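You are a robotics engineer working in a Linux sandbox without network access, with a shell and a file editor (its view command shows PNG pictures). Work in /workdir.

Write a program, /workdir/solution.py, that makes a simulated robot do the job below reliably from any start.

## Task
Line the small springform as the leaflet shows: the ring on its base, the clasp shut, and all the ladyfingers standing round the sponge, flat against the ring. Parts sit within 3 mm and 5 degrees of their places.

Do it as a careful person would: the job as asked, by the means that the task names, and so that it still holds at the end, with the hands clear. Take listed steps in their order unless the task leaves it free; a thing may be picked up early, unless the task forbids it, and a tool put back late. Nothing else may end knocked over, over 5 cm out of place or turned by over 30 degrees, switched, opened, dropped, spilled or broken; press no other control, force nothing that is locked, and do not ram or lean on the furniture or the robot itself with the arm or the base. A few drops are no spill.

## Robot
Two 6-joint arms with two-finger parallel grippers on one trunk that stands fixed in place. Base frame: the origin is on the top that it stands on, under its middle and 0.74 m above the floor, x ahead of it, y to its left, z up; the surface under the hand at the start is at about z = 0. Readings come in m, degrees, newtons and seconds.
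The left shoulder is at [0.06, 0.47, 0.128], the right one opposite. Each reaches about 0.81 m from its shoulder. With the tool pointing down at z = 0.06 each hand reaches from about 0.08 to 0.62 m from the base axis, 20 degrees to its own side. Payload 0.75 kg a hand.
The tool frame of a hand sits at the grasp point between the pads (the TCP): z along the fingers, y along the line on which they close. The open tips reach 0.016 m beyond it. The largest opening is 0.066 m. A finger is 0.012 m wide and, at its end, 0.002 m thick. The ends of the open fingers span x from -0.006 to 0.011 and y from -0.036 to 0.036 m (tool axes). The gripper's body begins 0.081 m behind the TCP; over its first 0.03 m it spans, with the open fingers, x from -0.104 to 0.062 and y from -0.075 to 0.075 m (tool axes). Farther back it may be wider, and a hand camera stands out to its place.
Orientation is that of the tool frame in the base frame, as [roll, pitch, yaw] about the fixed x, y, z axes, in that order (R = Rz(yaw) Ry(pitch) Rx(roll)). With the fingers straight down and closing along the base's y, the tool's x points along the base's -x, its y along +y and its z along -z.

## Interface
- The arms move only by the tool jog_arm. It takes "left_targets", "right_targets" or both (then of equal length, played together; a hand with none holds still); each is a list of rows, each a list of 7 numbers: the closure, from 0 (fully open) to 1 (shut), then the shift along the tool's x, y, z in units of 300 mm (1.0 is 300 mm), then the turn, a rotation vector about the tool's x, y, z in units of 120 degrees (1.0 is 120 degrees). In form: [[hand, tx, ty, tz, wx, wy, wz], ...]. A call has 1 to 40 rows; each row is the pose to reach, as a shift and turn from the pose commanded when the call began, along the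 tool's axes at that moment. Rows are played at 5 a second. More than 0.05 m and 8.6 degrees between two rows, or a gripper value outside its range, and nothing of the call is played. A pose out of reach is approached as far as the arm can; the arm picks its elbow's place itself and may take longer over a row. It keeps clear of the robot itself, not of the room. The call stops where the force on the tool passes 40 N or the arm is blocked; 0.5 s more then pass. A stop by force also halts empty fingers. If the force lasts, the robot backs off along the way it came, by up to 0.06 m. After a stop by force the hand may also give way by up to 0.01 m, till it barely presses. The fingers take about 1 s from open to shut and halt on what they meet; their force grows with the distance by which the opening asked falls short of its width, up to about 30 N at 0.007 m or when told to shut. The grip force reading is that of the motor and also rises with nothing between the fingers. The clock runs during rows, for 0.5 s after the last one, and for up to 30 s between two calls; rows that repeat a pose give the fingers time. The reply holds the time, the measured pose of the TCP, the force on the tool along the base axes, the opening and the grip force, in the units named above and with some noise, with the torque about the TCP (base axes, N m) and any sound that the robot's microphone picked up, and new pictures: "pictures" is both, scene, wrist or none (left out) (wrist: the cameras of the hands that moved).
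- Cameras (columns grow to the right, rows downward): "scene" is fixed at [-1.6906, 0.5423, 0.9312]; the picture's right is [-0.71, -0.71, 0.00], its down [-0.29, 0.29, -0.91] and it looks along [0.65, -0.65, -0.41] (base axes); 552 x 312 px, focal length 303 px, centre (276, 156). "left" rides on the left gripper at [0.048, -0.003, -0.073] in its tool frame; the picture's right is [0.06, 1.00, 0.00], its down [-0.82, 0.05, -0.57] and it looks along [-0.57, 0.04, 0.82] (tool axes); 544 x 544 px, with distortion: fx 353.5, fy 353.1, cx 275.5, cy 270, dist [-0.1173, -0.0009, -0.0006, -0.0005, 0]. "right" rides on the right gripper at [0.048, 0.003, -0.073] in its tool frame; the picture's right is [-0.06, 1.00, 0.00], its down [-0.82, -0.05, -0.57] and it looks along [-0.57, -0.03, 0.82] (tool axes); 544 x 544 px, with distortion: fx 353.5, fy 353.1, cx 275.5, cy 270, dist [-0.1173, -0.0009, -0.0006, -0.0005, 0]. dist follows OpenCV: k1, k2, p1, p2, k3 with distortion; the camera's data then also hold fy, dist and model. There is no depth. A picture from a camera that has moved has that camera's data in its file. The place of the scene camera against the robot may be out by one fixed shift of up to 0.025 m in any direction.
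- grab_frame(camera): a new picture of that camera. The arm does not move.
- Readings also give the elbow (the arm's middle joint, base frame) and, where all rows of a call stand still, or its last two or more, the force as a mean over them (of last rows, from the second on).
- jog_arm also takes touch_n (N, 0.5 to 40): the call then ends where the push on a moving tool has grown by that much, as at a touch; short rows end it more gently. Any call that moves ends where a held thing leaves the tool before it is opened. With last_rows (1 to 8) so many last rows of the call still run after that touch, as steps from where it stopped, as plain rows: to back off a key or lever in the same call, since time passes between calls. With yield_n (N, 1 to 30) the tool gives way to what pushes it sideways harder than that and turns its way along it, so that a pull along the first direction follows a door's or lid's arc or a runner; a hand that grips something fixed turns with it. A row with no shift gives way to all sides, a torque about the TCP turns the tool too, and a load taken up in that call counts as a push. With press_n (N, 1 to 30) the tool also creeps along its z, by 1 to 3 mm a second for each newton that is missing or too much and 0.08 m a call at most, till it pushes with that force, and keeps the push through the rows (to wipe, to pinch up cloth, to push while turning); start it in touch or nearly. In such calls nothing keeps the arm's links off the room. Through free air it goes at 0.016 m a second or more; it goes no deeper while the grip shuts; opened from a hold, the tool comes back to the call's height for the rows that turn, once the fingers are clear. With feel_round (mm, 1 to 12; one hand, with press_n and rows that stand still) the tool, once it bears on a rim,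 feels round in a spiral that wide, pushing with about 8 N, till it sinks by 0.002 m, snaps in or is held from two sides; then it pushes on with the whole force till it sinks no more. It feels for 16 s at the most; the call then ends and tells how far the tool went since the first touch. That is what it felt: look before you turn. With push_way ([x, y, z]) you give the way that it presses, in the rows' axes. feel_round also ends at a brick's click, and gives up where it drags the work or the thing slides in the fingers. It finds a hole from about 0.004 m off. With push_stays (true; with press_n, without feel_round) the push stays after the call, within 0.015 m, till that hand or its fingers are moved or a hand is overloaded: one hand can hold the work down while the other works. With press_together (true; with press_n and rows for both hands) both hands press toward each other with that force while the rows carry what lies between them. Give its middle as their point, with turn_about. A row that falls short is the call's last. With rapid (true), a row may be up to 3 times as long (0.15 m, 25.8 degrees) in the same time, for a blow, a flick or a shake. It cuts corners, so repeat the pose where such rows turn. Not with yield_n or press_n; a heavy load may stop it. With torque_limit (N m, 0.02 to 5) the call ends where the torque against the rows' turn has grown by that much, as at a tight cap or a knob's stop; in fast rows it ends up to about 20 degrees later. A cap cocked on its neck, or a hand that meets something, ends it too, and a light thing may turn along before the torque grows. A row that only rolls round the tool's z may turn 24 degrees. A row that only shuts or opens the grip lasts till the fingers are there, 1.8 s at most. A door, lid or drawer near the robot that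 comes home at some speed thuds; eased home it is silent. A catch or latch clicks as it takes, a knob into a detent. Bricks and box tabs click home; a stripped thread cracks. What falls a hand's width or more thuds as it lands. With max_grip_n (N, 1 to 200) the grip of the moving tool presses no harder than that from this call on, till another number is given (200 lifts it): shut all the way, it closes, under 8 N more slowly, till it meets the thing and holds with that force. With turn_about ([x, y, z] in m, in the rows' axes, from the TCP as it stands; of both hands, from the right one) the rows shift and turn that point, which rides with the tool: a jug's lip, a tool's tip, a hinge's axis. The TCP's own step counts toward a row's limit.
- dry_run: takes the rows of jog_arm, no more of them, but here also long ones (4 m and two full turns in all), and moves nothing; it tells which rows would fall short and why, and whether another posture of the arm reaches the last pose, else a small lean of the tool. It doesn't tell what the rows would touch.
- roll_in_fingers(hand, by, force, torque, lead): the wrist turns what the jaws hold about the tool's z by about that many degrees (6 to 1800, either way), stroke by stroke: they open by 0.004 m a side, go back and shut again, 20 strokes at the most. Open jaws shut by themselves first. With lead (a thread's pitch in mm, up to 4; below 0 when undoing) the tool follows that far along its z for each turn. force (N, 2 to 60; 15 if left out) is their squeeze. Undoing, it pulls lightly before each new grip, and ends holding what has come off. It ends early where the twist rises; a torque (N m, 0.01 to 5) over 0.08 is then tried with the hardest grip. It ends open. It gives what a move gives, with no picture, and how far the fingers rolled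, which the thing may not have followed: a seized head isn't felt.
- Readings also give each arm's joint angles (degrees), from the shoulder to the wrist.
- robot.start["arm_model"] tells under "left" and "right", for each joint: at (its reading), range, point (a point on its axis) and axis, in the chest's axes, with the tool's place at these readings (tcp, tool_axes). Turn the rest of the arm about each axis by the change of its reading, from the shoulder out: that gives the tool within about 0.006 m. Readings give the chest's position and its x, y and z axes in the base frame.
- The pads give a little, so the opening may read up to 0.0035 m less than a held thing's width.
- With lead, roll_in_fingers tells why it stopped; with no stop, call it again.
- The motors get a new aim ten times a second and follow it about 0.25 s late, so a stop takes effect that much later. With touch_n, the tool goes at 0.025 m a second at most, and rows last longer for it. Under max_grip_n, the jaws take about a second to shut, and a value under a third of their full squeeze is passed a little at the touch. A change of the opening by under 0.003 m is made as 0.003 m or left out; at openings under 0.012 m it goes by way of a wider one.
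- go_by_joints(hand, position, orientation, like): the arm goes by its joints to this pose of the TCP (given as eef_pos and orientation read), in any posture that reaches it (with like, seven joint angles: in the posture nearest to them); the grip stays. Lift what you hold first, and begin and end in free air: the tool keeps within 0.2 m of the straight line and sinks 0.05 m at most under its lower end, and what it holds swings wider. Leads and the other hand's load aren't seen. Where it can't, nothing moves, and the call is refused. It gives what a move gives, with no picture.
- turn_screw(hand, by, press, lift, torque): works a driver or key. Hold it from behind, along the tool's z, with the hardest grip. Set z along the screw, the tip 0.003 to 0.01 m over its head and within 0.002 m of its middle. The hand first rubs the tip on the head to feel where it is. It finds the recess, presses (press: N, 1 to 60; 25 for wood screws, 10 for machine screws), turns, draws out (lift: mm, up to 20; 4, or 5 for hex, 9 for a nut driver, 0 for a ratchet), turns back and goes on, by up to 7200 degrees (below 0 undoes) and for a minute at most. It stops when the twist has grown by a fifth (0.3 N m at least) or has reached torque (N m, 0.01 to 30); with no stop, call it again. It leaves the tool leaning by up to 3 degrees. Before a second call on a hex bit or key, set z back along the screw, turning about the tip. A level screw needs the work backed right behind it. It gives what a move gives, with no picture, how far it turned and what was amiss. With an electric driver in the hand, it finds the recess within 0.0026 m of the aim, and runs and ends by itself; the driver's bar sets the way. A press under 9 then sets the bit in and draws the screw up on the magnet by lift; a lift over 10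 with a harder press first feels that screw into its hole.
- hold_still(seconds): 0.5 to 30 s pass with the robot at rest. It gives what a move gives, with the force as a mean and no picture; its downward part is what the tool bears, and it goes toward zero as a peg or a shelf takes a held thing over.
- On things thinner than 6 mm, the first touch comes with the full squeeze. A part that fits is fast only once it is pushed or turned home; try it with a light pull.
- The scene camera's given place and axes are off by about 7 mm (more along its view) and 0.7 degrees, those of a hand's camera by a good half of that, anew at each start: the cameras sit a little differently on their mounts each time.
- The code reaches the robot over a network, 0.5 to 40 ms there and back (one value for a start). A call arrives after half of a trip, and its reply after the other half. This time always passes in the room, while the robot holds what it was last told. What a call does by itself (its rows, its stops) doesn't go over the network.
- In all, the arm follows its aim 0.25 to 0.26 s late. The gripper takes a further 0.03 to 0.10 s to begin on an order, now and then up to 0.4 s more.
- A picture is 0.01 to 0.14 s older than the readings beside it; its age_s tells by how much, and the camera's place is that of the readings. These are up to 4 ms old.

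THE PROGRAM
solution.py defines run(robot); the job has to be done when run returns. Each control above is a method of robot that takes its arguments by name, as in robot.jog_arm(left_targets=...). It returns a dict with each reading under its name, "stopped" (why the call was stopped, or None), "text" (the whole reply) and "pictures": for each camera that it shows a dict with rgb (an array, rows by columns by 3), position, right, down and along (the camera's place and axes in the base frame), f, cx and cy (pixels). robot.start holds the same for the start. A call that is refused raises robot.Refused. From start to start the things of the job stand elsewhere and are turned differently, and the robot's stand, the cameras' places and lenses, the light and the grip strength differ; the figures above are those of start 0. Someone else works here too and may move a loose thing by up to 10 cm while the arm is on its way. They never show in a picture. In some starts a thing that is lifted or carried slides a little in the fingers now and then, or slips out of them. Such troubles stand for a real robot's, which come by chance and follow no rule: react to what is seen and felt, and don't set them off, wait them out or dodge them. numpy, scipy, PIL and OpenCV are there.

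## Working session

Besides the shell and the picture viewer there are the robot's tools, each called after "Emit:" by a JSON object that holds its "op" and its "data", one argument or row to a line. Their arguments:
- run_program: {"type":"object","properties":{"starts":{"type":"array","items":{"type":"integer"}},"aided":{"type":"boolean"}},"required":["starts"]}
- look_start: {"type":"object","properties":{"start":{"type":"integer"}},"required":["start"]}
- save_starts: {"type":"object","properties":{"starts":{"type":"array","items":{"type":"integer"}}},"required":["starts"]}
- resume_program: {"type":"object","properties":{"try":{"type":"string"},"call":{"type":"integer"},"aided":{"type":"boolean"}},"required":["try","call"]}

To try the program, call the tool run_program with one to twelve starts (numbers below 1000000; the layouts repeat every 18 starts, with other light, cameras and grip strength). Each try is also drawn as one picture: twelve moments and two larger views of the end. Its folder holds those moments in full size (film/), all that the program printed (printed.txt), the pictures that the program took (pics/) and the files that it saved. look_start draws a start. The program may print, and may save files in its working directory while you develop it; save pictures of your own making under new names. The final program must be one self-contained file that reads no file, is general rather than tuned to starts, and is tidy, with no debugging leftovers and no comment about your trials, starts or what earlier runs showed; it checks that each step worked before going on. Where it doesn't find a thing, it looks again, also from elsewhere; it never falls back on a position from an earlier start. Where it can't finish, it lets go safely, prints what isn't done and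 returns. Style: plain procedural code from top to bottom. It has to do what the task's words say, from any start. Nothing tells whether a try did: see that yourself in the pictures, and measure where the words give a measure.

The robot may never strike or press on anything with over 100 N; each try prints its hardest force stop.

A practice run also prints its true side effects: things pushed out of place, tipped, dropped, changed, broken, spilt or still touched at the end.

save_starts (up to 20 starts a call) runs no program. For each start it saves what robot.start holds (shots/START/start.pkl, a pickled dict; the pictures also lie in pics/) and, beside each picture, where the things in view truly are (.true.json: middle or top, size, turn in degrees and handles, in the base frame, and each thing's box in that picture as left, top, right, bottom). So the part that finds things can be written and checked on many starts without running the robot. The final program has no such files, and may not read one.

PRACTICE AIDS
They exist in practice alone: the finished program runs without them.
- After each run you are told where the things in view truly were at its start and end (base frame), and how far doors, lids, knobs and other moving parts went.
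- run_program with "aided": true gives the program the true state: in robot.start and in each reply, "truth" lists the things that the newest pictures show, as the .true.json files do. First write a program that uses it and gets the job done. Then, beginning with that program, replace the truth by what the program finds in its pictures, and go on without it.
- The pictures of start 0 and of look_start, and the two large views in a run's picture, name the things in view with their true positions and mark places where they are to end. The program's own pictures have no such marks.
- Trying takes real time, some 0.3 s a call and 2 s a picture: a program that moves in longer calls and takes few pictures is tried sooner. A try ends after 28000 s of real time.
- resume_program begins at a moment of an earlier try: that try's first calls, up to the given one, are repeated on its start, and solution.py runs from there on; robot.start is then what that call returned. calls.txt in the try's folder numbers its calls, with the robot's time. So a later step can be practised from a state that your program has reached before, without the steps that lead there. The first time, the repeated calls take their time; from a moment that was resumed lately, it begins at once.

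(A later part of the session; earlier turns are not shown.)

```bash
cd /workdir/dev; ls; wc -l p*.py; cat p1_core.py
```

```text
ba1.pkl
ba1.py
ba2.py
ba3.py
ba4.py
crop.py
dbg.py
e1.py
e2.py
e3.py
e4.py
ed.py
ev.py
fing.pkl
fitb.py
fitc.py
fitc2.py
fitf.py
fitk.py
fitl.py
fitr.py
fitr2.py
geo.py
har.py
hist.py
lib0.py
lib1.py
mk.py
off.py
old
p1_core.py
p2_vision.py
p3_find.py
p4_pan.py
p5_line.py
plot.py
re1.py
show.py
sm.py
sv.py
t1.py
t2.py
t3.py
t4.py
t5.py
t6.py
t7.py
t8.py
t9.py
v1.py
v2.py
v3.py
v4.py
v5.py
x1.py
x2.py
x3.py
x4.py
x5.py
x6.py
x7.py
x8.py
  312 p1_core.py
  428 p2_vision.py
  125 p3_find.py
  188 p4_pan.py
  190 p5_line.py
   16 plot.py
 1259 total
"""Line a small springform: ring on the base, clasp shut, twelve ladyfingers round the sponge.

The left hand sets the ring on the base, shuts the clasp and brings the pan within reach of the
right hand, which stands the ladyfingers in it. The arms' readings are off by some degrees, so
every picture is matched against outlines of the parts, and one Kalman filter keeps track of the
arms' errors and of where the parts are.

Lengths are in mm, angles in radians, and poses are 4 x 4 matrices.
"""
import cv2
import numpy as np
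from scipy.spatial.transform import Rotation

DEG = np.pi / 180
HANDS = ("left", "right")
SIDE = {"left": -1, "right": 1}

# The arms
UPPER_ARM, ELBOW_OFFSET, FOREARM, HAND_LENGTH = 300.0, 59.5, 300.0, 199.8
MAX_STRETCH, SHOULDER_CLEARANCE = 598.0, 178.0
JOINT_LOW = np.array([-171, -100, 5, -171, -101, -171]) * DEG
JOINT_HIGH = np.array([171, 68, 174, 171, 123, 171]) * DEG
JOINT_FRICTION = np.array([0.24, 0.60, 0.40, 0.18, 0.15, 0.28]) * DEG
JOINT_SAG = np.array([0, 0.3, 0.7, 0, 0.1, 0]) * DEG
FULL_OPENING = 66.0
FINGERTIP, PAD_MIDDLE = 15.0, 4.0

# The parts
FLANGE_RADIUS, FLANGE_TOP, FLOOR_TOP = 70.0, 3.0, 9.0
SPONGE_RADIUS, SPONGE_TOP = 48.0, 30.0
RING_INSIDE, BEAD_RADIUS, BEAD, RING_HEIGHT = 61.3, 63.3, 1.3, 52.0
CLASP_PIVOT = (12.0, -67.6, 28.0)
BISCUIT_HALF = np.array([14.0, 5.0, 40.0])
RACK_HALF, RACK_FLOOR, SOCKET_TOP = np.array([110.0, 55.0]), 12.0, 30.0
SOCKETS = [(x, y) for y in (-28.0, 28.0) for x in (-90.0, -54.0, -18.0, 18.0, 54.0, 90.0)]
BISCUITS = ["ladyfinger %d" % (k + 1) for k in range(len(SOCKETS))]
THINGS = ["base", "ring", "lever", "rack", "left fingers", "right fingers"] + BISCUITS

# How the job is done
CRUISING_HEIGHT, CARRYING_HEIGHT = 135.0, 178.0
WALL_GRIP_HEIGHT, BISCUIT_GRIP_HEIGHT, BISCUIT_FORCE = 43.0, 36.0, 8
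SLOT_RADIUS = 55.0
SLOTS = (45 + 30 * np.arange(12) + np.array([0.8, 0.5, 0.25, 0, 0, 0, 0, 0, -0.25, -0.5, -0.8, 0])) * DEG
PAN_REACH, POST_CLEARANCE = 470.0, 155.0
ANY_ANGLE, SHUT = np.arange(0, 91, 2), [0]
SEARCH_PLACES = {"base": [(300, 70), (300, 270), (220, -20), (300, 450)],
                 "ring": [(310, 310), (300, 120), (320, 480), (200, 200)],
                 "rack": [(330, -240), (280, -80), (320, -420)]}

# An arm's errors: joint offsets, bending, its stand, the camera's mount and what is left over
OFFSETS, BENDING, STAND, MOUNT, SLACK = (slice(k, k + 6) for k in range(0, 30, 6))
SLACK_SIGMA = np.array([0.8] * 3 + [0.25 * DEG] * 3)
ARM_SIGMA = np.r_[np.array([1.5, 1.5, 1.5, 2.5, 2.5, 2.5]) * DEG, [0.7 * DEG] * 6,
                  [2.0] * 3, [0.3 * DEG] * 3, [5.0] * 3, [0.4 * DEG] * 3, SLACK_SIGMA]
INDEX = {"left": np.arange(30), "right": np.arange(30, 60)}
INDEX.update({name: 60 + 6 * k + np.arange(6) for k, name in enumerate(THINGS)})

# What the program knows while it runs
belief = np.zeros(60 + 6 * len(THINGS))
spread = np.zeros((len(belief), len(belief)))
parent, anchor, sounds = {}, {}, []
joints, width, squeeze, opening, aim, sag, mount, last_look = {}, {}, {}, {}, {}, {}, {}, {}


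class Trouble(Exception):
    """A step did not work."""


# ---------------------------------------------------------------- poses and kinematics

def pose(shift=(0, 0, 0), turn=(0, 0, 0)):
    frame = np.eye(4)
    frame[:3, :3] = cv2.Rodrigues(np.array(turn, float))[0]
    frame[:3, 3] = shift
    return frame


def nudge(six):
    return pose(six[:3], six[3:])


def twist(frame):
    return np.r_[frame[:3, 3], Rotation.from_matrix(frame[:3, :3]).as_rotvec()]


def inverse(frame):
    return np.linalg.inv(frame)


def apply(frame, points):
    return np.asarray(points, float) @ frame[:3, :3].T + frame[:3, 3]


def unit(vectors):
    return vectors / np.maximum(np.linalg.norm(vectors, axis=-1, keepdims=True), 1e-9)


def wrap(angle):
    return (angle + np.pi) % (2 * np.pi) - np.pi


def bearing(vector):
    return np.arctan2(vector[1], vector[0])


def heading(frame):
    return bearing(frame[:2, 0])


def lean(frame):
    return np.arccos(np.clip(frame[2, 2], -1, 1))


def flat(x, y, z=0.0, yaw=0.0):
    return pose((x, y, z), (0, 0, yaw))


def raised(frame, height):
    return flat(0, 0, height) @ frame


def pointing_down(x, y, z, yaw, pitch=0.0):
    return flat(x, y, z, yaw) @ pose(turn=(0, np.pi + pitch, 0))


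def shoulder(hand):
    return np.array([60.0, -470.0 * SIDE[hand], 128.0])


def forward(hand, q):
    return (pose(shoulder(hand), (0, 0, q[0])) @ pose(turn=(0, q[1], 0))
            @ pose((ELBOW_OFFSET, 0, UPPER_ARM), (0, q[2], 0)) @ pose((0, 0, FOREARM), (0, 0, q[3]))
            @ pose(turn=(0, q[4], 0)) @ pose((0, 0, HAND_LENGTH), (0, 0, q[5])))


def wrist_of(hand, frame):
    return frame[:3, 3] - HAND_LENGTH * frame[:3, 2] - shoulder(hand)


def backward(hand, frame):
    wrist = wrist_of(hand, frame)
    upper, kink = np.hypot(ELBOW_OFFSET, UPPER_ARM), np.arctan2(ELBOW_OFFSET, UPPER_ARM)
    bend = np.arccos(np.clip((wrist @ wrist - upper ** 2 - FOREARM ** 2) / (2 * upper * FOREARM), -1, 1))
    swing = bearing(wrist)
    lift = (np.arctan2(np.hypot(*wrist[:2]), wrist[2]) - kink
            - np.arctan2(FOREARM * np.sin(bend), upper + FOREARM * np.cos(bend)))
    rest = pose(turn=(0, -lift - bend - kink, 0)) @ pose(turn=(0, 0, -swing)) @ frame
    return np.array([swing, lift, bend + kink, bearing(rest[:2, 2]), lean(rest),
                     np.arctan2(rest[2, 1], -rest[2, 0])])


def tool_pose(hand, q=None, state=belief):
    """Where the tool truly is at these joint readings."""
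    q = joints[hand] if q is None else q
    errors = state[INDEX[hand]]
    give, slope = errors[BENDING], np.sin(q[1] + q[2])
    bent = [0, give[0] * (np.sin(q[1] + 0.2) + slope - 1), give[1] * (slope - 1),
            give[2] * np.sin(q[3]) + 0.3 * give[3] * np.sin(q[5]),
            give[4] * np.sin(q[1] + q[2] + q[4]) + 0.3 * give[5] * np.cos(q[5]), 0]
    return nudge(errors[STAND]) @ forward(hand, q + errors[OFFSETS] + bent) @ nudge(errors[SLACK])


def camera_pose(hand, state=belief):
    return tool_pose(hand, state=state) @ mount[hand] @ nudge(state[INDEX[hand]][MOUNT])


def reading_for(hand, goal):
    """The tool pose that is read when the tool is truly at the goal."""
    reading = goal
    for _ in range(5):
        q = backward(hand, reading)
        reading = goal @ inverse(tool_pose(hand, q)) @ forward(hand, q)
    return reading


def in_reach(hand, goal, margin=0.0):
    reading = reading_for(hand, goal)
    q = backward(hand, reading)
    beside = reading[:3, 3] - shoulder(hand)
    return bool(np.linalg.norm(wrist_of(hand, reading)) < MAX_STRETCH - margin
                and (beside[2] > -10 or np.linalg.norm(beside[:2]) > SHOULDER_CLEARANCE + 2 * margin)
                and np.all(q > JOINT_LOW + margin * DEG / 2) and np.all(q < JOINT_HIGH - margin * DEG / 2))


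# ---------------------------------------------------------------- where things are

def place_of(name, state=belief):
    if name is None:
        return np.eye(4)
    if name in HANDS:
        return tool_pose(name, state=state)
    return place_of(parent[name], state) @ anchor[name] @ nudge(state[INDEX[name]])


def relative(name, other):
    return inverse(place_of(other)) @ place_of(name)


def loosen(name, mm, degrees):
    """Allow that a thing has moved by about this much along and about its own axes."""
    sigma = np.r_[np.broadcast_to(mm, 3), np.broadcast_to(degrees, 3) * DEG]
    spread[INDEX[name], INDEX[name]] += sigma ** 2


def attach(name, holder, frame, mm, degrees):
    """From now on the thing is taken to ride on the holder (None: the table) at this pose."""
    parent[name], anchor[name] = holder, frame
    belief[INDEX[name]] = 0
    spread[INDEX[name], :] = 0
    spread[:, INDEX[name]] = 0
    loosen(name, mm, degrees)


def riders(name):
    """The thing and all that rides on it."""
    return [name] + [rider for other in parent if parent[other] == name for rider in riders(other)]


def carriers(name):
    """The thing and all that it rides on."""
    return [name] + (carriers(parent[name]) if parent.get(name) else [])


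def remember():
    return belief.copy(), spread.copy(), dict(parent), dict(anchor)


def recall(memory):
    belief[:], spread[:] = memory[:2]
    for table, kept in zip((parent, anchor), memory[2:]):
        table.clear()
        table.update(kept)


# ---------------------------------------------------------------- moving

def take_readings(reply):
    for hand in HANDS:
        turn = Rotation.from_euler("xyz", reply[hand + "_orientation"], degrees=True).as_rotvec()
        joints[hand] = backward(hand, pose(np.array(reply[hand + "_eef_pos"]) * 1000, turn))
        width[hand], squeeze[hand] = reply[hand + "_width"] * 1000, reply[hand + "_finger_force"]
    sounds.extend(line for line in reply["text"].splitlines() if line.startswith("heard"))


def play(robot, hand, path, **options):
    """Play commanded tool poses, five a second. A stop on the way raises Trouble."""
    while path:
        steps = []
        for frame in path[:40]:
            step = twist(inverse(aim[hand]) @ frame)
            if np.linalg.norm(step[3:]) > 160 * DEG:
                break
            steps.append(step)
        closure = 1 - opening[hand] / FULL_OPENING
        rows = [np.r_[closure, step[:3] / 300, step[3:] / (120 * DEG)].tolist() for step in steps]
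        reply = robot.jog_arm(**{hand + "_targets": rows}, **options)
        aim[hand], path = path[len(rows) - 1], path[len(rows):]
        take_readings(reply)
        if reply["stopped"] or "out of reach" in reply["text"]:
            aim[hand] = forward(hand, joints[hand] - sag[hand])
            raise Trouble("the %s arm was stopped: %s" % (hand, reply["stopped"] or "out of reach"))


def path_to(hand, command, stride):
    """Commanded poses on a straight line to these joint angles; the wrist turns as its joints allow."""
    begin, end = backward(hand, aim[hand]), forward(hand, command)[:3, 3]
    fine = [forward(hand, begin + part * (command - begin)) for part in np.linspace(0, 1, 9)]
    turn = 8 * max(np.linalg.norm(twist(inverse(a) @ b)[3:]) for a, b in zip(fine, fine[1:]))
    count = int(max(np.linalg.norm(end - aim[hand][:3, 3]) / stride, turn / (7.5 * DEG))) + 1
    path = []
    for part in np.arange(1, count + 1) / count:
        frame = forward(hand, begin + part * (command - begin))
        frame[:3, 3] = (1 - part) * aim[hand][:3, 3] + part * end
        path.append(frame)
    return path


def joint_moves(hand, goal, tip):
    """Joint changes toward the goal. Joints that need to turn too little to come unstuck stay,
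    and the others make up for them at the tip, a point in the tool's frame."""
    q = joints[hand]
    target = backward(hand, reading_for(hand, goal))
    if np.abs(target - q).max() > 10 * DEG:
        return target - q
    there = inverse(tool_pose(hand, target) @ pose(tip))
    effect = np.array([twist(there @ tool_pose(hand, target + step) @ pose(tip)) for step in np.eye(6) * 1e-5]).T
    effect *= np.array([1, 1, 1, 30, 30, 30])[:, None] / 1e-5
    moves, free = target - q, np.ones(6, bool)
    for least in ([0, 0, 0, 0.6, 0, 0.9], [0.025, 0.03, 0.03, 0, 0.03, 0]):
        free &= np.abs(moves) > np.array(least) * DEG
        moves = np.zeros(6)
        moves[free] = np.linalg.lstsq(effect[:, free], effect @ (target - q), rcond=None)[0]
    return moves


def move(robot, hand, goal, stride=25.0, tip=(0, 0, FINGERTIP), rest=1):
    """Go straight to a true tool pose, aiming past it by the joints' friction and sag."""
    if not in_reach(hand, goal):
        raise Trouble("the %s hand cannot reach %s" % (hand, np.round(goal[:3, 3])))
    moves = joint_moves(hand, goal, tip)
    target = joints[hand] + moves
    command = np.where(moves != 0, target - sag[hand] + JOINT_FRICTION * np.sign(moves), backward(hand, aim[hand]))
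    path = path_to(hand, command, stride)
    play(robot, hand, path + path[-1:] * rest)
    sag[hand] = sag[hand] + 0.6 * np.clip(joints[hand] - target, -DEG, DEG) * (moves != 0)


def grip(robot, hand, gap, force=200, rows=2):
    opening[hand] = gap
    play(robot, hand, [aim[hand]] * rows, max_grip_n=force)
```

```bash
cd /workdir/dev; cat p2_vision.py
```

```text
# ---------------------------------------------------------------- outlines of the parts
# An outline is a list of (points, tangents, colour) in the part's own frame, seen from the eye.
# It runs anticlockwise round the part; colour weighs red, green and blue so that their sum rises
# on the way out of the part. ANY accepts every change.

WARMER, COOLER, LESS_BLUE = (1, 0, -1), (-1, 0, 1), (0.65, 0, -1)
DARKER, LIGHTER, ANY = (-1, 0, 0.3), (0.5, 0.5, 0), (0, 0, 0)


def circle(radius, z, count=150):
    angle = np.arange(count) * 2 * np.pi / count
    return (np.c_[radius * np.cos(angle), radius * np.sin(angle), np.full(count, float(z))],
            np.c_[-np.sin(angle), np.cos(angle), np.zeros(count)])


def arc(eye, radius, z, colour, facing=(-9, 9), rounding=0.0):
    """The part of a round edge over which the eye leans outward by a slope within facing."""
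    points, tangents = circle(radius, z)
    slope = (points[:, :2] @ eye[:2] / radius - radius) / max(eye[2] - z, 1)
    keep = (slope > facing[0]) & (slope <= facing[1])
    points = points + rounding * unit(np.cross(tangents, eye - points))
    return points[keep], tangents[keep], colour


def line(begin, end, count, colour, inset=0.05):
    begin, end = np.array(begin, float), np.array(end, float)
    part = np.linspace(inset, 1 - inset, count)[:, None]
    return begin + part * (end - begin), np.tile(unit(end - begin), (count, 1)), colour


def base_outline(eye):
    edges = [arc(eye, FLANGE_RADIUS, FLANGE_TOP - 0.3, WARMER, (-9, 0)), arc(eye, FLANGE_RADIUS, 1.4, WARMER, (0, 9)),
             arc(eye, SPONGE_RADIUS - 6.2, SPONGE_TOP - 4.6, COOLER, (-9, -0.05), 6.5)]
    if not parent.get("ring"):
        edges.append(arc(eye, SPONGE_RADIUS, FLOOR_TOP + 1.5, COOLER, (0.05, 9)))
    return edges


def ring_outline(eye):
    top = RING_HEIGHT - 1.2
    edges = [arc(eye, BEAD_RADIUS, top, WARMER, (-9, -0.15), BEAD), arc(eye, BEAD_RADIUS, top, ANY, (-0.15, 0.08), BEAD),
             arc(eye, BEAD_RADIUS, top, ANY, (-0.1, 9), -BEAD)]
    if parent.get("ring") != "base":
        edges += [arc(eye, RING_INSIDE, 0, DARKER, (-9, -0.19)), arc(eye, RING_INSIDE + 1.7, 0.5, LIGHTER, (0.2, 9))]
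    return edges


def lever_outline():
    bar = [((10, 0.1), (41, 0.1), 8), ((39, 2.7), (6, 2.7), 10)]
    tab = [((42, 1.3), (48.7, 1.3), 3), ((48.7, 1.3), (48.7, 5.3), 5), ((48.7, 5.3), (41, 5.3), 4), ((41, 5.3), (41, 3.3), 2)]
    return [line((*begin, z), (*end, z), count, LESS_BLUE, 0.15 if count > 5 else 0.3)
            for sides, z in ((bar, 9), (tab, 8.3)) for begin, end, count in sides]


def rack_outline(eye):
    corners = np.array([(1, -1), (1, 1), (-1, 1), (-1, -1), (1, -1)]) * RACK_HALF
    edges = []
    for begin, end in zip(corners, corners[1:]):
        along = end - begin
        slope = unit(np.array([along[1], -along[0]])) @ (eye[:2] - begin) / eye[2]
        z = 0 if slope > 0 else RACK_FLOOR
        points, tangents, colour = line((*begin, z), (*end, z), int(np.linalg.norm(along) / 4), WARMER, 0.02)
        above = points[:, :2] + (eye - points)[:, :2] * (SOCKET_TOP - z) / (eye[2] - z)
        keep = ~np.all(np.abs(above[:, None] - SOCKETS) < (14, 19.5), axis=2).any(axis=1)
        edges.append((points[keep], tangents[keep], colour))
    return edges


def sockets_outline():
    corners = np.array([(7, -16), (7, 16), (-7, 16), (-7, -16), (7, -16)])
    return [line((*begin, SOCKET_TOP), (*end, SOCKET_TOP), 2, ANY, 0.3)
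            for socket in SOCKETS for begin, end in zip(corners + socket, corners[1:] + socket)]


def biscuit_mesh():
    cap, angle = np.meshgrid(np.linspace(0, np.pi / 2, 8), (np.arange(40) + 0.5) * np.pi / 20)
    across = [np.sign(part) * np.abs(part) ** 0.855 for part in (np.cos(angle), np.sin(angle))]
    end = np.stack([(9.9 + 4.1 * np.cos(cap)) * across[0], (3.4 + 1.68 * np.cos(cap)) * across[1],
                    28.2 + 11.8 * np.sin(cap)], -1).reshape(-1, 3)
    return np.vstack([end, end * (1, 1, -1)])


BISCUIT_MESH = biscuit_mesh()


def biscuit_outline(name, eye):
    toward = unit(eye)
    right = unit(np.cross((0.3, 0.9, 0.1), toward))
    rays = BISCUIT_MESH - eye
    seen = np.c_[rays @ right, rays @ np.cross(toward, right)] / -(rays @ toward)[:, None]
    hull = cv2.convexHull((seen * 1000).astype(np.float32), returnPoints=False)[:, 0]
    hull = np.r_[hull, hull[0]]
    run = np.r_[0, np.cumsum(np.linalg.norm(np.diff(seen[hull], axis=0), axis=1))]
    count = int(np.clip(run[-1] * 110, 40, 120))
    where = np.interp((np.arange(count) + 0.5) / count * run[-1], run, np.arange(len(hull)))
    begin, end = BISCUIT_MESH[hull[where.astype(int)]], BISCUIT_MESH[hull[where.astype(int) + 1]]
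    points = begin + (where % 1)[:, None] * (end - begin)
    points[:, :2] *= 1 - 0.057 * np.maximum(0, 1 - (points[:, 2:] / 30) ** 2)
    keep = points[:, 2] > (-18 if parent[name] == "rack" else -50)
    return [(points[keep], unit(end - begin)[keep], ANY)]


def finger_corners(hand, side):
    """Along a finger's outline: up its ridge, the ridge's end, both ends of the tip, up its far edge."""
    corners = np.array([(13.7, 13.1, -9.8), (9.05, 1.2, 15.2), (9.05, 0, 15.2), (-1.05, 0, 15.2), (-15.4, 3.9, -24.8)])
    return (corners + (0, width[hand] / 2, 0)) * (1, side, 1)


def fingers_outline(hand):
    edges = []
    for side in (1, -1):
        corners = finger_corners(hand, side)
        edges += [line(*corners[[k, k + 1][::side]], 14, LIGHTER, 0.12) for k in (0, 2, 3)]
    return edges


def outline(name, eye):
    if name in BISCUITS:
        return biscuit_outline(name, eye)
    if name.endswith("fingers"):
        return fingers_outline(parent[name])
    if name == "lever":
        return lever_outline()
    if name == "rack":
        return rack_outline(eye) + sockets_outline()
    return base_outline(eye) if name == "base" else ring_outline(eye)


def solids(name):
    """Upright oval tubes that block the view: half axes, bottom, top and the share that is hollow."""
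    if name in BISCUITS:
        return [(15.5, 6.3, -40, 41, 0)]
    if name == "ring":
        return [(65.5, 65.5, 0, RING_HEIGHT + 0.5, 0.92)]
    if name == "base":
        return [(49, 49, 0, SPONGE_TOP, 0)]
    return []


def own_solids(name):
    return {"ring": [(62.6, 62.6, 1, RING_HEIGHT - 4, 0.99)], "base": [(47.3, 47.3, 0, 24, 0), (60, 60, 0, 9, 0)]}.get(name, [])


def blocked(eye, points, solid):
    half_x, half_y, bottom, top, hollow = solid
    rise = eye[2] - points[:, 2] + 1e-6
    ends = np.clip(np.sort([(bottom - points[:, 2]) / rise, (top - points[:, 2]) / rise], axis=0), 0, 1)
    start, ray = points[:, :2] / (half_x, half_y), (eye - points)[:, :2] / (half_x, half_y)
    nearest = np.clip(-np.sum(start * ray, 1) / (np.sum(ray * ray, 1) + 1e-9), *ends)
    least, first, last = (np.linalg.norm(start + part[:, None] * ray, axis=1) for part in (nearest, *ends))
    return (ends[1] > ends[0]) & (least < 1) & (np.maximum(first, last) > hollow)


# ---------------------------------------------------------------- pictures

def picture_pose(picture):
    turn = Rotation.from_matrix(np.c_[picture["right"], picture["down"], picture["along"]])
    return pose(np.array(picture["position"]) * 1000, turn.as_rotvec())


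def project(view, points):
    """The pixels of points that are given in the camera's axes."""
    x, y = np.moveaxis(points[..., :2] / np.maximum(points[..., 2:], 1), -1, 0).clip(-3, 3)
    k1, k2, p1, p2, k3 = view["dist"]
    square = np.minimum(x * x + y * y, 2.2)
    scale = 1 + square * (k1 + square * (k2 + square * k3))
    return np.stack([view["cx"] + view["f"] * (x * scale + 2 * p1 * x * y + p2 * (square + 2 * x * x)),
                     view["cy"] + view["fy"] * (y * scale + 2 * p2 * x * y + p1 * (square + 2 * y * y))], -1)


def sample(image, pixels):
    grid = pixels.reshape(len(pixels), -1, 2).astype(np.float32)
    return cv2.remap(image, grid, None, cv2.INTER_LINEAR).reshape(pixels.shape[:-1] + image.shape[2:])


def in_camera(view, name, state=belief):
    return inverse(camera_pose(view["hand"], state)) @ place_of(name, state)


def clear_part(view, fingers=True):
    """A mask of the picture without its border and the fingers."""
    mask = np.zeros(view["rgb"].shape[:2], np.uint8)
    mask[4:-4, 4:-4] = 1
    for side in (1, -1) if fingers else ():
        corners = finger_corners(view["hand"], side)
        back = np.linspace(0, 1, 8)[:, None]
        edge = np.vstack([corners[1] + 2.7 * back[::-1] * (corners[0] - corners[1]), corners[2],
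                          corners[3] + 1.9 * back * (corners[4] - corners[3]), (-25, 90 * side, -60)])
        polygon = [project(view, apply(in_camera(view, view["hand"]), edge)).astype(np.int32)]
        cv2.fillPoly(mask, polygon, 0)
        cv2.polylines(mask, polygon, True, 0, 9)
    return mask


def view_of(picture, hand):
    """Make a picture ready for matching. The further the arm has moved, the less its slack is known."""
    joints[hand] = backward(hand, picture_pose(picture) @ inverse(mount[hand]))
    kept = np.exp(-np.linalg.norm(joints[hand] - last_look[hand]) / (40 * DEG) - 0.02)
    slack = INDEX[hand][SLACK]
    belief[slack] *= kept
    spread[slack, :] *= kept
    spread[:, slack] *= kept
    spread[slack, slack] += (1 - kept ** 2) * SLACK_SIGMA ** 2
    last_look[hand] = joints[hand]
    view = dict(picture, hand=hand, image=picture["rgb"].astype(np.float32))
    warmth = cv2.blur(view["image"] @ np.float32(WARMER), (5, 1))
    view["grain"] = 0.74 * np.median(np.abs(warmth[2:] - warmth[:-2])) + 0.05
    view["clear"] = clear_part(view)
    return view


def look(robot, hand):
    return view_of(robot.grab_frame(camera=hand)["pictures"][hand], hand)


def visible_outline(view, name):
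    """The points, tangents and colours of a thing's outline that nothing hides."""
    frame, place = in_camera(view, name), place_of(name)
    eye = inverse(frame)[:3, 3]
    edges = outline(name, eye)
    points, tangents = (np.vstack([edge[k] for edge in edges]) for k in (0, 1))
    colours = np.vstack([np.tile(edge[2], (len(edge[0]), 1)) for edge in edges])
    pixels = project(view, apply(frame, points))
    if name.endswith("fingers"):
        keep = sample(clear_part(view, fingers=False), pixels) > 0
    else:
        keep = (sample(view["clear"], pixels) > 0) & (apply(frame, points)[:, 2] > 20)
        for other in parent:
            into = inverse(place_of(other)) @ place
            for solid in own_solids(name) if other == name else solids(other):
                keep &= ~blocked(apply(into, eye), apply(into, points), solid)
    return points[keep], tangents[keep], colours[keep]


def visible_edges(view, name):
    """A thing's outline in the picture: pixels, outward normals, colours, pixels per mm, and how
    far each point moves along its normal when the thing shifts and turns."""
    pieces = [visible_outline(view, name)]
    for rider in riders(name)[1:] if name == "rack" else ():
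        into = relative(rider, name)
        points, tangents, colours = (part[::2] for part in visible_outline(view, rider))
        pieces.append((apply(into, points), tangents @ into[:3, :3].T, colours))
    points, tangents, colours = (np.vstack(part) for part in zip(*pieces))
    frame = in_camera(view, name)
    pixels = project(view, apply(frame, points))
    shifts = np.stack([project(view, apply(frame, points + step)) - pixels for step in np.eye(3) * 0.01], 1) / 0.01
    along = unit(np.einsum("nk,nkp->np", tangents, shifts))
    normals = np.c_[-along[:, 1], along[:, 0]]
    slopes = np.einsum("nkp,np->nk", shifts, normals)
    return pixels, normals, colours, np.linalg.norm(slopes, axis=1), np.c_[slopes, np.cross(points, slopes)]


def contrast(change):
    return np.hypot(0.65 * change.mean(-1), change @ WARMER)


def edge_profiles(view, pixels, normals, colours, reach):
    """Offsets along the normals, and how sharply the colour changes at each; over 1 is an edge."""
    offsets = np.arange(-reach - 1, reach + 1.1, 0.5)
    across = pixels[:, None] + offsets[:, None] * normals[:, None]
    along = (normals[:, ::-1] * (1, -1))[:, None]
    shades = np.mean([sample(view["image"], (across + step * along).clip(0, len(view["image"]) - 1))
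                      for step in (-2.4, -1.2, 0, 1.2, 2.4)], 0)
    change = (shades[:, 4:] - shades[:, :-4]) / 2
    strength = np.where(colours.any(1)[:, None], np.einsum("nsc,nc->ns", change, colours).clip(0), contrast(change))
    return offsets[2:-2], strength / (2.0 * view["grain"] + 0.008 * shades[:, 2:-2].mean(2))


def nearest_edges(view, pixels, normals, colours, reach):
    """How far off each point's edge lies, and whether it has one."""
    offsets, strength = edge_profiles(view, pixels, normals, colours, reach + 0.5)
    before, middle, after = strength[:, :-2], strength[:, 1:-1], strength[:, 2:]
    peaks = (middle >= before) & (middle > after) & (middle > 1)
    best = np.arange(len(pixels)), np.argmax(peaks * middle * np.exp(-(offsets[1:-1] / reach) ** 2), 1)
    fraction = (before - after)[best] / np.minimum((before - 2 * middle + after)[best], -1e-6)
    return offsets[1:-1][best[1]] + 0.25 * fraction.clip(-1, 1), peaks[best]


def best_guess(view, edges, doubt):
    """Of many poses within the doubt, the one whose outline lies on the most edges."""
    pixels, normals, colours, _, slopes = edges
    sigma = np.sqrt(np.einsum("ni,ij,nj->n", slopes, doubt, slopes).max())
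    if sigma < 2:
        return np.zeros(6)
    reach = int(min(3 * sigma + 2, 70))
    offsets, strength = edge_profiles(view, pixels, normals, colours, reach)
    root, dice, best = np.linalg.cholesky(doubt + 1e-12 * np.eye(6)), np.random.default_rng(0), np.zeros((1, 6))
    for scatter in (1.2, 0.5, 0.25, 0.12):
        blur = max(1.0, 0.4 * sigma * scatter)
        merit = cv2.GaussianBlur(strength ** 2 / (strength ** 2 + 4), (int(blur * 3) * 2 + 1, 1), blur)
        tries = np.resize(best, (1500, 6)) + scatter * dice.standard_normal((1500, 6))
        where = np.rint(2 * (tries @ root.T @ slopes.T + reach)).astype(int).clip(0, len(offsets) - 1)
        score = merit[np.arange(len(pixels)), where].mean(1) * np.exp(-0.01 * np.sum(tries ** 2, 1))
        best = tries[np.argsort(-score)[:20]]
    return root @ best[0]


def fit(view, name, share=0.6, least=12, within=40.0):
    """Match a thing's outline to the picture, seeking it within about so many mm. If that share of
    the outline lies on edges, update the belief and return the share, else return 0."""
    edges = visible_edges(view, name)
    if len(edges[0]) < least:
        return 0
    before, back = belief.copy(), inverse(in_camera(view, name))
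    effect = np.zeros((6, len(belief)))
    for part in {view["hand"], *carriers(name)}:
        for k in INDEX[part]:
            change = back @ in_camera(view, name, belief + 1e-5 * (np.arange(len(belief)) == k))
            effect[:, k] = change[[0, 1, 2, 2, 0, 1], [3, 3, 3, 1, 2, 0]] / 1e-5
    gain = spread @ effect.T
    doubt = effect @ gain + 1e-12 * np.eye(6)
    nearby = inverse(inverse(doubt) + np.diag([1, 1, 0, 0, 0, 100 ** 2]) / within ** 2)
    pull = np.linalg.solve(doubt, best_guess(view, edges, (nearby + nearby.T) / 2))
    for reach in (5, 3, 2, 2):
        belief[:] = before + gain @ pull
        pixels, normals, colours, scale, slopes = visible_edges(view, name)
        if len(pixels) < least:
            belief[:] = before
            return 0
        offsets, found = nearest_edges(view, pixels, normals, colours, reach + int(np.median(scale) / 2))
        offsets += slopes @ doubt @ pull
        noise = np.hypot(0.6, 0.3 * scale)
        for tolerance in (reach, reach / 2, reach / 3):
            miss = (offsets - slopes @ doubt @ pull) / noise
            weights = found / noise ** 2 / (1 + (miss / tolerance) ** 2) / max(1, found.sum() / 100)
            information = slopes.T * weights @ slopes
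            blend = inverse(np.eye(6) + information @ doubt)
            pull = blend @ (slopes.T * weights) @ offsets
    on_edges = np.mean(found & (np.abs(miss) < 1.3))
    if on_edges < share or pull @ doubt @ pull > 60:
        belief[:] = before
        return 0
    belief[:] = before + gain @ pull
    spread[:] -= gain @ blend @ information @ gain.T
    spread[:] = (spread + spread.T) / 2
    return on_edges


def search(view, name, middle, span):
    """The likeliest poses of a thing that stands on the table within span of the middle."""
    ticks = np.arange(-span - 130, span + 131, 2.0)
    x, y = np.meshgrid(middle[0] + ticks, middle[1] + ticks)
    yaws = np.arange(-177, 0, 3) * DEG if name == "rack" else [heading(place_of(name)) if name in parent else -np.pi / 2]
    eye = np.array([0, 0, 300.0])
    edges = outline(name, eye) + (ring_outline(eye) if parent.get("ring") == name else [])
    edges = [edge for edge in edges if len(edge[0]) and any(edge[2])]
    scores = np.zeros((len(yaws),) + x.shape, np.float32)
    for points, tangents, colour in edges:
        pixels = project(view, apply(in_camera(view, None), np.dstack([x, y, 0 * x + points[:, 2].mean()])))
        shade = cv2.GaussianBlur(sample(view["image"] @ np.float32(colour), pixels), (0, 0), 1)
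        rise = np.dstack(np.gradient(shade)[::-1]) * cv2.erode(sample(view["clear"], pixels), np.ones((5, 5)))[..., None]
        rise /= np.linalg.norm(rise, axis=2, keepdims=True) + 4
        for score, yaw in zip(scores, yaws):
            kernel = np.zeros((131, 131, 2), np.float32)
            cells = np.rint(apply(flat(0, 0, 0, yaw), points) / 2).astype(int) + 65
            np.add.at(kernel, (cells[:, 1], cells[:, 0]), apply(flat(0, 0, 0, yaw - np.pi / 2), tangents)[:, :2])
            score += sum(cv2.filter2D(rise[..., k], -1, kernel[..., k]) for k in (0, 1))
    scores *= (np.hypot(x - middle[0], y - middle[1]) < span) / sum(len(edge[0]) for edge in edges)
    poses = []
    while scores.max() > 0.08 and len(poses) < 3:
        k, row, column = np.unravel_index(scores.argmax(), scores.shape)
        poses.append(flat(x[row, column], y[row, column], 0, yaws[k]))
        scores *= np.hypot(x - x[row, column], y - y[row, column]) > 15
    return poses


def socket_pose(name):
    return flat(*SOCKETS[BISCUITS.index(name)], RACK_FLOOR + BISCUIT_HALF[2], np.pi / 2)


def lever_pose(angle):
    """The lever on the ring when it stands open by this angle."""
    return flat(*CLASP_PIVOT, np.pi + angle)


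def best_of(view, name, guesses, **demands):
    """Try several guesses (holder, pose, mm, degrees) at where a thing is, and keep the one that fits best."""
    memory = best = remember()
    best_share = 0
    for guess in guesses:
        attach(name, *guess)
        for biscuit in BISCUITS if name == "rack" and BISCUITS[0] not in parent else ():
            attach(biscuit, "rack", socket_pose(biscuit), (0.5, 0.5, 0.2), 0.5)
        share = fit(view, name, **demands)
        if share > best_share + 0.04:
            best, best_share = remember(), share
        recall(memory)
        if best_share > 0.93:
            break
    recall(best)
    return best_share


def find_in(view, name, middle, span):
    """Find the base, the ring or the rack anew in this picture."""
    guesses = [(None, frame, (40, 40, 0.2), (0.05, 0.05, 10)) for frame in search(view, name, middle, span)]
    return best_of(view, name, guesses, least=60, within=3)


def find_lever(view, turn, angles):
    """Find the lever, open by one of these angles, on a ring that may have turned by up to turn."""
    edges = lever_outline()
    points, tangents = (np.vstack([edge[k] for edge in edges]) for k in (0, 1))
    outward = 0.9 * np.cross(tangents, (0, 0, 1))
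    yaws = np.arange(-turn, turn, 0.5) * DEG
    turns = np.array([flat(0, 0, 0, yaw)[:3, :3].T for yaw in yaws])
    frame, shade, scores = in_camera(view, "ring"), view["image"] @ np.float32(LESS_BLUE), []
    for angle in angles:
        outside, inside = (apply(lever_pose(angle * DEG), points + side * outward) @ turns for side in (1, -1))
        hidden = blocked(inverse(frame)[:3, 3], outside.reshape(-1, 3), solids("ring")[0]).reshape(len(yaws), -1)
        outside, inside = project(view, apply(frame, outside)), project(view, apply(frame, inside))
        rise = (sample(shade, outside) - sample(shade, inside)) * sample(view["clear"], inside) * ~hidden
        scores.append(np.sum(rise / (np.abs(rise) + 12), 1))
    row, column = np.unravel_index(np.argmax(scores), np.shape(scores))
    memory = remember()
    attach("ring", parent["ring"], relative("ring", parent["ring"]) @ flat(0, 0, 0, yaws[column]),
           (1, 1, 0.1) if parent["ring"] else (20, 20, 0.2), (0.05, 0.05, 2))
    attach("lever", "ring", lever_pose(angles[row] * DEG), 0.1, (0.1, 0.1, 2 if len(angles) > 1 else 0.3))
    if fit(view, "ring", share=0.5, within=0.2) and fit(view, "lever", share=0.75, least=18, within=0.2):
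        return True
    recall(memory)
    return False


def clasp_angle():
    return wrap(heading(relative("lever", "ring")) - np.pi)
```

```bash
cd /workdir/dev; cat p3_find.py p4_pan.py
```

```text
# ---------------------------------------------------------------- looking round

def begin(robot):
    """Take the first readings, and learn from the fingers how the cameras sit."""
    belief[:], spread[:] = 0, 0
    parent.clear()
    take_readings(robot.start)
    for hand in HANDS:
        picture = robot.start["pictures"][hand]
        spread[INDEX[hand], INDEX[hand]] = ARM_SIGMA ** 2
        mount[hand] = inverse(forward(hand, joints[hand])) @ picture_pose(picture)
        last_look[hand], opening[hand], sag[hand] = joints[hand], FULL_OPENING, JOINT_SAG
        aim[hand] = forward(hand, joints[hand] - JOINT_SAG)
        attach(hand + " fingers", hand, np.eye(4), 0.1, 0.1)
        fit(view_of(picture, hand), hand + " fingers")


def need(condition, complaint):
    if not condition:
        raise Trouble(complaint)


def spot(name):
    return place_of(name)[:3, 3]


def held_by(hand):
    return next((name for name in ["ring"] + BISCUITS if parent.get(name) == hand), None)


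def within_reach(hand, goal):
    """The goal, drawn toward the shoulder if it is too far off."""
    back = flat(*(5 * unit(shoulder(hand)[:2] - goal[:2, 3])))
    for _ in range(20):
        if np.linalg.norm(wrist_of(hand, reading_for(hand, goal))) < MAX_STRETCH - 2:
            break
        goal = back @ goal
    return goal


def safe_height(hand):
    return CARRYING_HEIGHT if held_by(hand) in BISCUITS else CRUISING_HEIGHT


def rise(robot, hand, height):
    here = tool_pose(hand)
    if here[2, 3] < height - 8:
        move(robot, hand, within_reach(hand, raised(here, height - here[2, 3])), 15)


def travel(robot, hand, goal, height=None):
    """Go to a pose by way of a height that clears everything on the table; the other hand makes room."""
    other = HANDS[hand == "left"]
    if np.linalg.norm((spot(other) - goal[:3, 3])[:2]) < 280 and abs(spot(other)[1]) < 400:
        park(robot, other)
    height = height or safe_height(hand)
    rise(robot, hand, height)
    if goal[2, 3] < height - 8:
        move(robot, hand, within_reach(hand, raised(goal, height - goal[2, 3])))
    move(robot, hand, goal)


def park(robot, hand):
    travel(robot, hand, pointing_down(290, -440 * SIDE[hand], 230, 0))


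def viewpoint(hand, point, distance, yaw):
    """A tool pose from which the camera sees the point, from as nearly above as the arm allows."""
    for pitch in np.array([-22, -17, -12, -6, 0, 6, 12, 20, 30, 40]) * DEG:
        frame = pointing_down(0, 0, 0, yaw, pitch)
        frame[:3, 3] = point - apply(frame @ mount[hand], distance * unit(np.array([0, -0.22, 1])))
        frame[2, 3] = max(frame[2, 3], safe_height(hand))
        if in_reach(hand, frame, 4) and np.linalg.norm((frame @ mount[hand])[:2, 3]) > 110:
            return frame
    return None


def look_from(robot, hand, frame):
    rise(robot, hand, safe_height(hand))
    if not held_by(hand):
        opening[hand] = FULL_OPENING
    travel(robot, hand, frame)
    return look(robot, hand)


def viewpoints(hand, point, distance, turns=(0, 35, -35, 70, -70, 100, -100)):
    """Viewpoints from several sides, first from the arm's own."""
    outward = bearing(point - shoulder(hand))
    frames = [viewpoint(hand, point, distance, outward + turn * DEG) for turn in turns]
    return [frame for frame in frames if frame is not None]


def find(robot, hand, name):
    """Look for a thing where it last was, then over one part of the table after another."""
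    last = [spot(name)[:2]] if name in parent else []
    for x, y in last + SEARCH_PLACES[name]:
        for frame in sorted(viewpoints(hand, np.array([x + 30, y, 0.0]), 300), key=lambda frame: frame[0, 0])[:1]:
            view = look_from(robot, hand, frame)
            if find_in(view, name, (x, y), 180):
                return view
    raise Trouble("the %s was not found" % name)


def see_pan(view, moved=0.1):
    """Match the ring, and the base if it sits on that, allowing that they have moved by so many mm."""
    parts = carriers("ring")[::-1]
    loosen(parts[0], (moved, moved, 0), 0)
    return any([fit(view, name, share=0.5, least=20) for name in parts])


def find_clasp(robot, hand, angles):
    """Find the ring or the pan anew, and how its clasp is turned, looking first from the clasp's side."""
    lowest = carriers("ring")[-1]
    for attempt in range(5):
        frames = viewpoints(hand, apply(place_of("ring"), (0, -20, 30)), 250)
        need(frames, "the %s is out of the %s camera's sight" % (lowest, hand))
        merit = [min(-(inverse(place_of("ring")) @ frame @ mount[hand])[1, 3], 70) - 4 * k for k, frame in enumerate(frames)]
        view = look_from(robot, hand, frames[(np.argmax(merit) + 3 * attempt) % len(frames)])
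        if not (see_pan(view, 4) or find_in(view, lowest, spot(lowest), 130)):
            view = find(robot, hand, lowest)
        if find_lever(view, 180, angles):
            return
    raise Trouble("the clasp was not found")


# ---------------------------------------------------------------- the ring and its clasp

def pinch(x, y, z, yaw, pitch=0.0):
    """The tool pose that has the middle of the pads at this point."""
    return pointing_down(x, y, z, yaw, pitch) @ pose((-PAD_MIDDLE, 0, 0))


def wall_grip(azimuth, side, pitch=0.0, radius=RING_INSIDE + 0.7):
    """A pose astride the ring's wall, in the ring's frame."""
    return flat(0, 0, 0, azimuth) @ pinch(radius, 0, WALL_GRIP_HEIGHT, side * np.pi / 2, pitch)


def ring_seat():
    """Where the ring is to sit, with its clasp where the left hand can work it."""
    return flat(*spot("base")[:2], FLANGE_TOP, bearing(shoulder("left") - spot("base")) + 125 * DEG)


def choose_wall_grip(hand, ring_poses, azimuths):
    for pitch in (0, 15, 30):
        for azimuth in azimuths:
            for side in (-1, 1):
                hold = wall_grip(azimuth * DEG, side, pitch * DEG)
                if all(in_reach(hand, raised(ring @ hold, 45), 6) for ring in ring_poses):
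                    return hold
    raise Trouble("the ring cannot be taken within the %s arm's reach" % hand)


def come_astride(robot, hold, gap):
    """Bring the left hand's open fingers down on both sides of the ring's wall."""
    opening["left"] = gap
    travel(robot, "left", raised(place_of("ring") @ hold, 45))
    for height in (28, 0):
        need(see_pan(look(robot, "left"), 1), "the ring has been moved")
        move(robot, "left", raised(place_of("ring") @ hold, height), 8)
    need(relative("left", "ring")[2, 3] < hold[2, 3] + 4, "the fingers did not get down beside the wall")


def take_ring(robot):
    find(robot, "left", "ring")
    find_clasp(robot, "left", ANY_ANGLE)
    hold = choose_wall_grip("left", [place_of("ring"), ring_seat()], (-150, -170, -40, 160, -15, 130, 15, 100, 50))
    come_astride(robot, hold, 30)
    need(see_pan(look(robot, "left")), "the ring has been moved")
    grip(robot, "left", 0)
    need(0.8 < width["left"] < 6, "the ring is not between the fingers")
    attach("ring", "left", relative("ring", "left"), 1.5, 1.5)


def see_held_ring(robot):
    view, held = look(robot, "left"), relative("ring", "left")
    guesses = [("left", held, slide, slide) for slide in (1, 4)]
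    need(width["left"] > 0.8 and best_of(view, "ring", guesses, share=0.5), "the ring has slipped")
    fit(view, "lever", share=0.75, least=18)
    return view


def lower_ring(robot):
    """Carry the ring over the base and lower it, looking at both after each step."""
    rise(robot, "left", WALL_GRIP_HEIGHT + 50)
    see_held_ring(robot)
    for height in (45, 30, 20, 11, 4, -2):
        held = relative("ring", "left")
        move(robot, "left", raised(ring_seat(), height) @ inverse(held), 15 if height > 40 else 5, held[:3, 3])
        view = see_held_ring(robot)
        if height > 10 and not fit(view, "base"):
            find(robot, "left", "base")
            raise Trouble("the base has been moved")
    grip(robot, "left", 18)
    attach("ring", "base", relative("ring", "base"), 2, 2)
    rise(robot, "left", 110)


def ring_is_seated():
    ring = relative("ring", "base")
    return np.linalg.norm(ring[:3, 3] - (0, 0, FLANGE_TOP)) < 2.5 and lean(ring) < 2 * DEG


def set_ring_on_base(robot):
    if "base" not in parent:
        find(robot, "left", "base")
    if parent.get("ring") != "left":
        take_ring(robot)
    lower_ring(robot)
    see_pan(look(robot, "left"), 1)
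    view = look_from(robot, "left", viewpoints("left", spot("base"), 240)[0])
    need(see_pan(view) and ring_is_seated(), "the ring does not sit on the base")
    sounds.clear()
    ring = relative("ring", "base")
    attach("ring", "base", flat(*ring[:2, 3], FLANGE_TOP, heading(ring)), (0.5, 0.5, 0.1), (0.05, 0.05, 2))


def lever_push(angle, spin):
    """Tool pose and opening with one finger behind the lever and the other just inside the wall."""
    touch = apply(lever_pose(angle), (37, 2.7, 0))
    radius = np.hypot(*touch[:2])
    gap = radius - RING_INSIDE + 5
    return wall_grip(bearing(touch) + 6.5 / radius - spin, 1, 0, radius - gap / 2), gap


def swing_lever(robot):
    """Push the lever round till it snaps over. The ring turns along a little, and the hand follows it."""
    start = clasp_angle()
    come_astride(robot, *lever_push(start, -6 * DEG))
    loosen("ring", (1, 1, 0), 0)
    for angle in np.linspace(start, 12 * DEG, 8)[1:]:
        hold, opening["left"] = lever_push(angle, 0.22 * (start - angle))
        move(robot, "left", place_of("ring") @ hold, 4)
    grip(robot, "left", opening["left"] + 6)


def shut_clasp(robot):
    """Swing the lever to the wall, then pinch its end against the wall till it clicks."""
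    find_clasp(robot, "left", ANY_ANGLE)
    for _ in range(3):
        if clasp_angle() > 14 * DEG:
            swing_lever(robot)
            find_clasp(robot, "left", ANY_ANGLE)
    need(clasp_angle() <= 14 * DEG, "the lever did not swing over")
    come_astride(robot, wall_grip(-114 * DEG, 1, 0, 72), 40)
    loosen("ring", (1, 1, 0), 0)
    grip(robot, "left", 0, rows=6)
    grip(robot, "left", 34)
    find_clasp(robot, "left", ANY_ANGLE)
    clicked = any("click" in sound for sound in sounds)
    need(clasp_angle() < (5 if clicked else 1.5) * DEG, "the clasp did not click shut")


# ---------------------------------------------------------------- sliding the pan to the right hand

def room_at(points):
    """How far a pan standing at these points is from the rack and from the robot's post."""
    beside = np.abs((points - spot("rack")[:2]) @ place_of("rack")[:2, :2]) - RACK_HALF
    return np.minimum(np.linalg.norm(beside.clip(0), axis=-1) - FLANGE_RADIUS,
                      np.linalg.norm(points, axis=-1) - POST_CLEARANCE)


def plan_slide():
    """A way with one bend to a free spot that both hands reach."""
    start = spot("base")[:2]
    grid = np.mgrid[130:341:10, -160:161:10].reshape(2, -1).T.astype(float)
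    left, right = (np.linalg.norm(grid - shoulder(hand)[:2], axis=1) for hand in HANDS)
    merit = 4 * room_at(grid).clip(None, 30) - (right - 420).clip(0) - 2 * (left - 570).clip(0)
    goal = grid[np.argmax(merit - 0.05 * np.linalg.norm(grid - start, axis=1))]
    parts = np.linspace(0.1, 1, 10)[:, None, None]
    room = room_at(np.vstack([start + parts * (grid - start), goal + parts * (grid - goal)])).min(0)
    length = np.linalg.norm(grid - start, axis=1) + np.linalg.norm(grid - goal, axis=1)
    return grid[np.argmax(10 * room.clip(None, 30) - length)], goal


def slide_pan(robot):
    """Take the pan by its wall with the left hand and slide it over the table."""
    find_clasp(robot, "left", SHUT)
    park(robot, "right")
    stops = [flat(x, y, FLANGE_TOP - 1, heading(place_of("ring"))) for x, y in plan_slide()]
    nearest = (bearing(shoulder("left") - stops[-1][:3, 3]) - heading(stops[-1])) / DEG
    azimuths = sorted(range(-55, 225, 10), key=lambda azimuth: abs(wrap((azimuth - nearest) * DEG)))
    come_astride(robot, choose_wall_grip("left", [place_of("ring")] + stops, azimuths), 18)
    grip(robot, "left", 0)
    hold, base = relative("left", "ring"), relative("base", "left")
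    try:
        for stop in stops:
            way = (stop @ hold)[:2, 3] - spot("left")[:2]
            for part in np.linspace(1, 0, int(np.linalg.norm(way) / 40) + 2)[1:]:
                move(robot, "left", flat(*(-part * way)) @ stop @ hold, 8)
    finally:
        base = tool_pose("left") @ base
        attach("base", None, flat(*base[:2, 3], 0, heading(base)), (3, 3, 0.2), (0.05, 0.05, 3))
        loosen("ring", (1, 1, 0), 0)
    grip(robot, "left", 18)
    rise(robot, "left", 110)
    need(see_pan(look(robot, "left")), "the pan did not slide along")


def pan_is_handy():
    return np.linalg.norm((spot("base") - shoulder("right"))[:2]) < PAN_REACH


def ready_pan(robot):
    """Bring the pan where the right hand reaches all round it, and measure how it is turned."""
    if "rack" not in parent:
        find(robot, "right", "rack")
    if not pan_is_handy():
        slide_pan(robot)
    park(robot, "left")
    find_clasp(robot, "right", SHUT)
    need(pan_is_handy(), "the pan is out of the right hand's reach")
```

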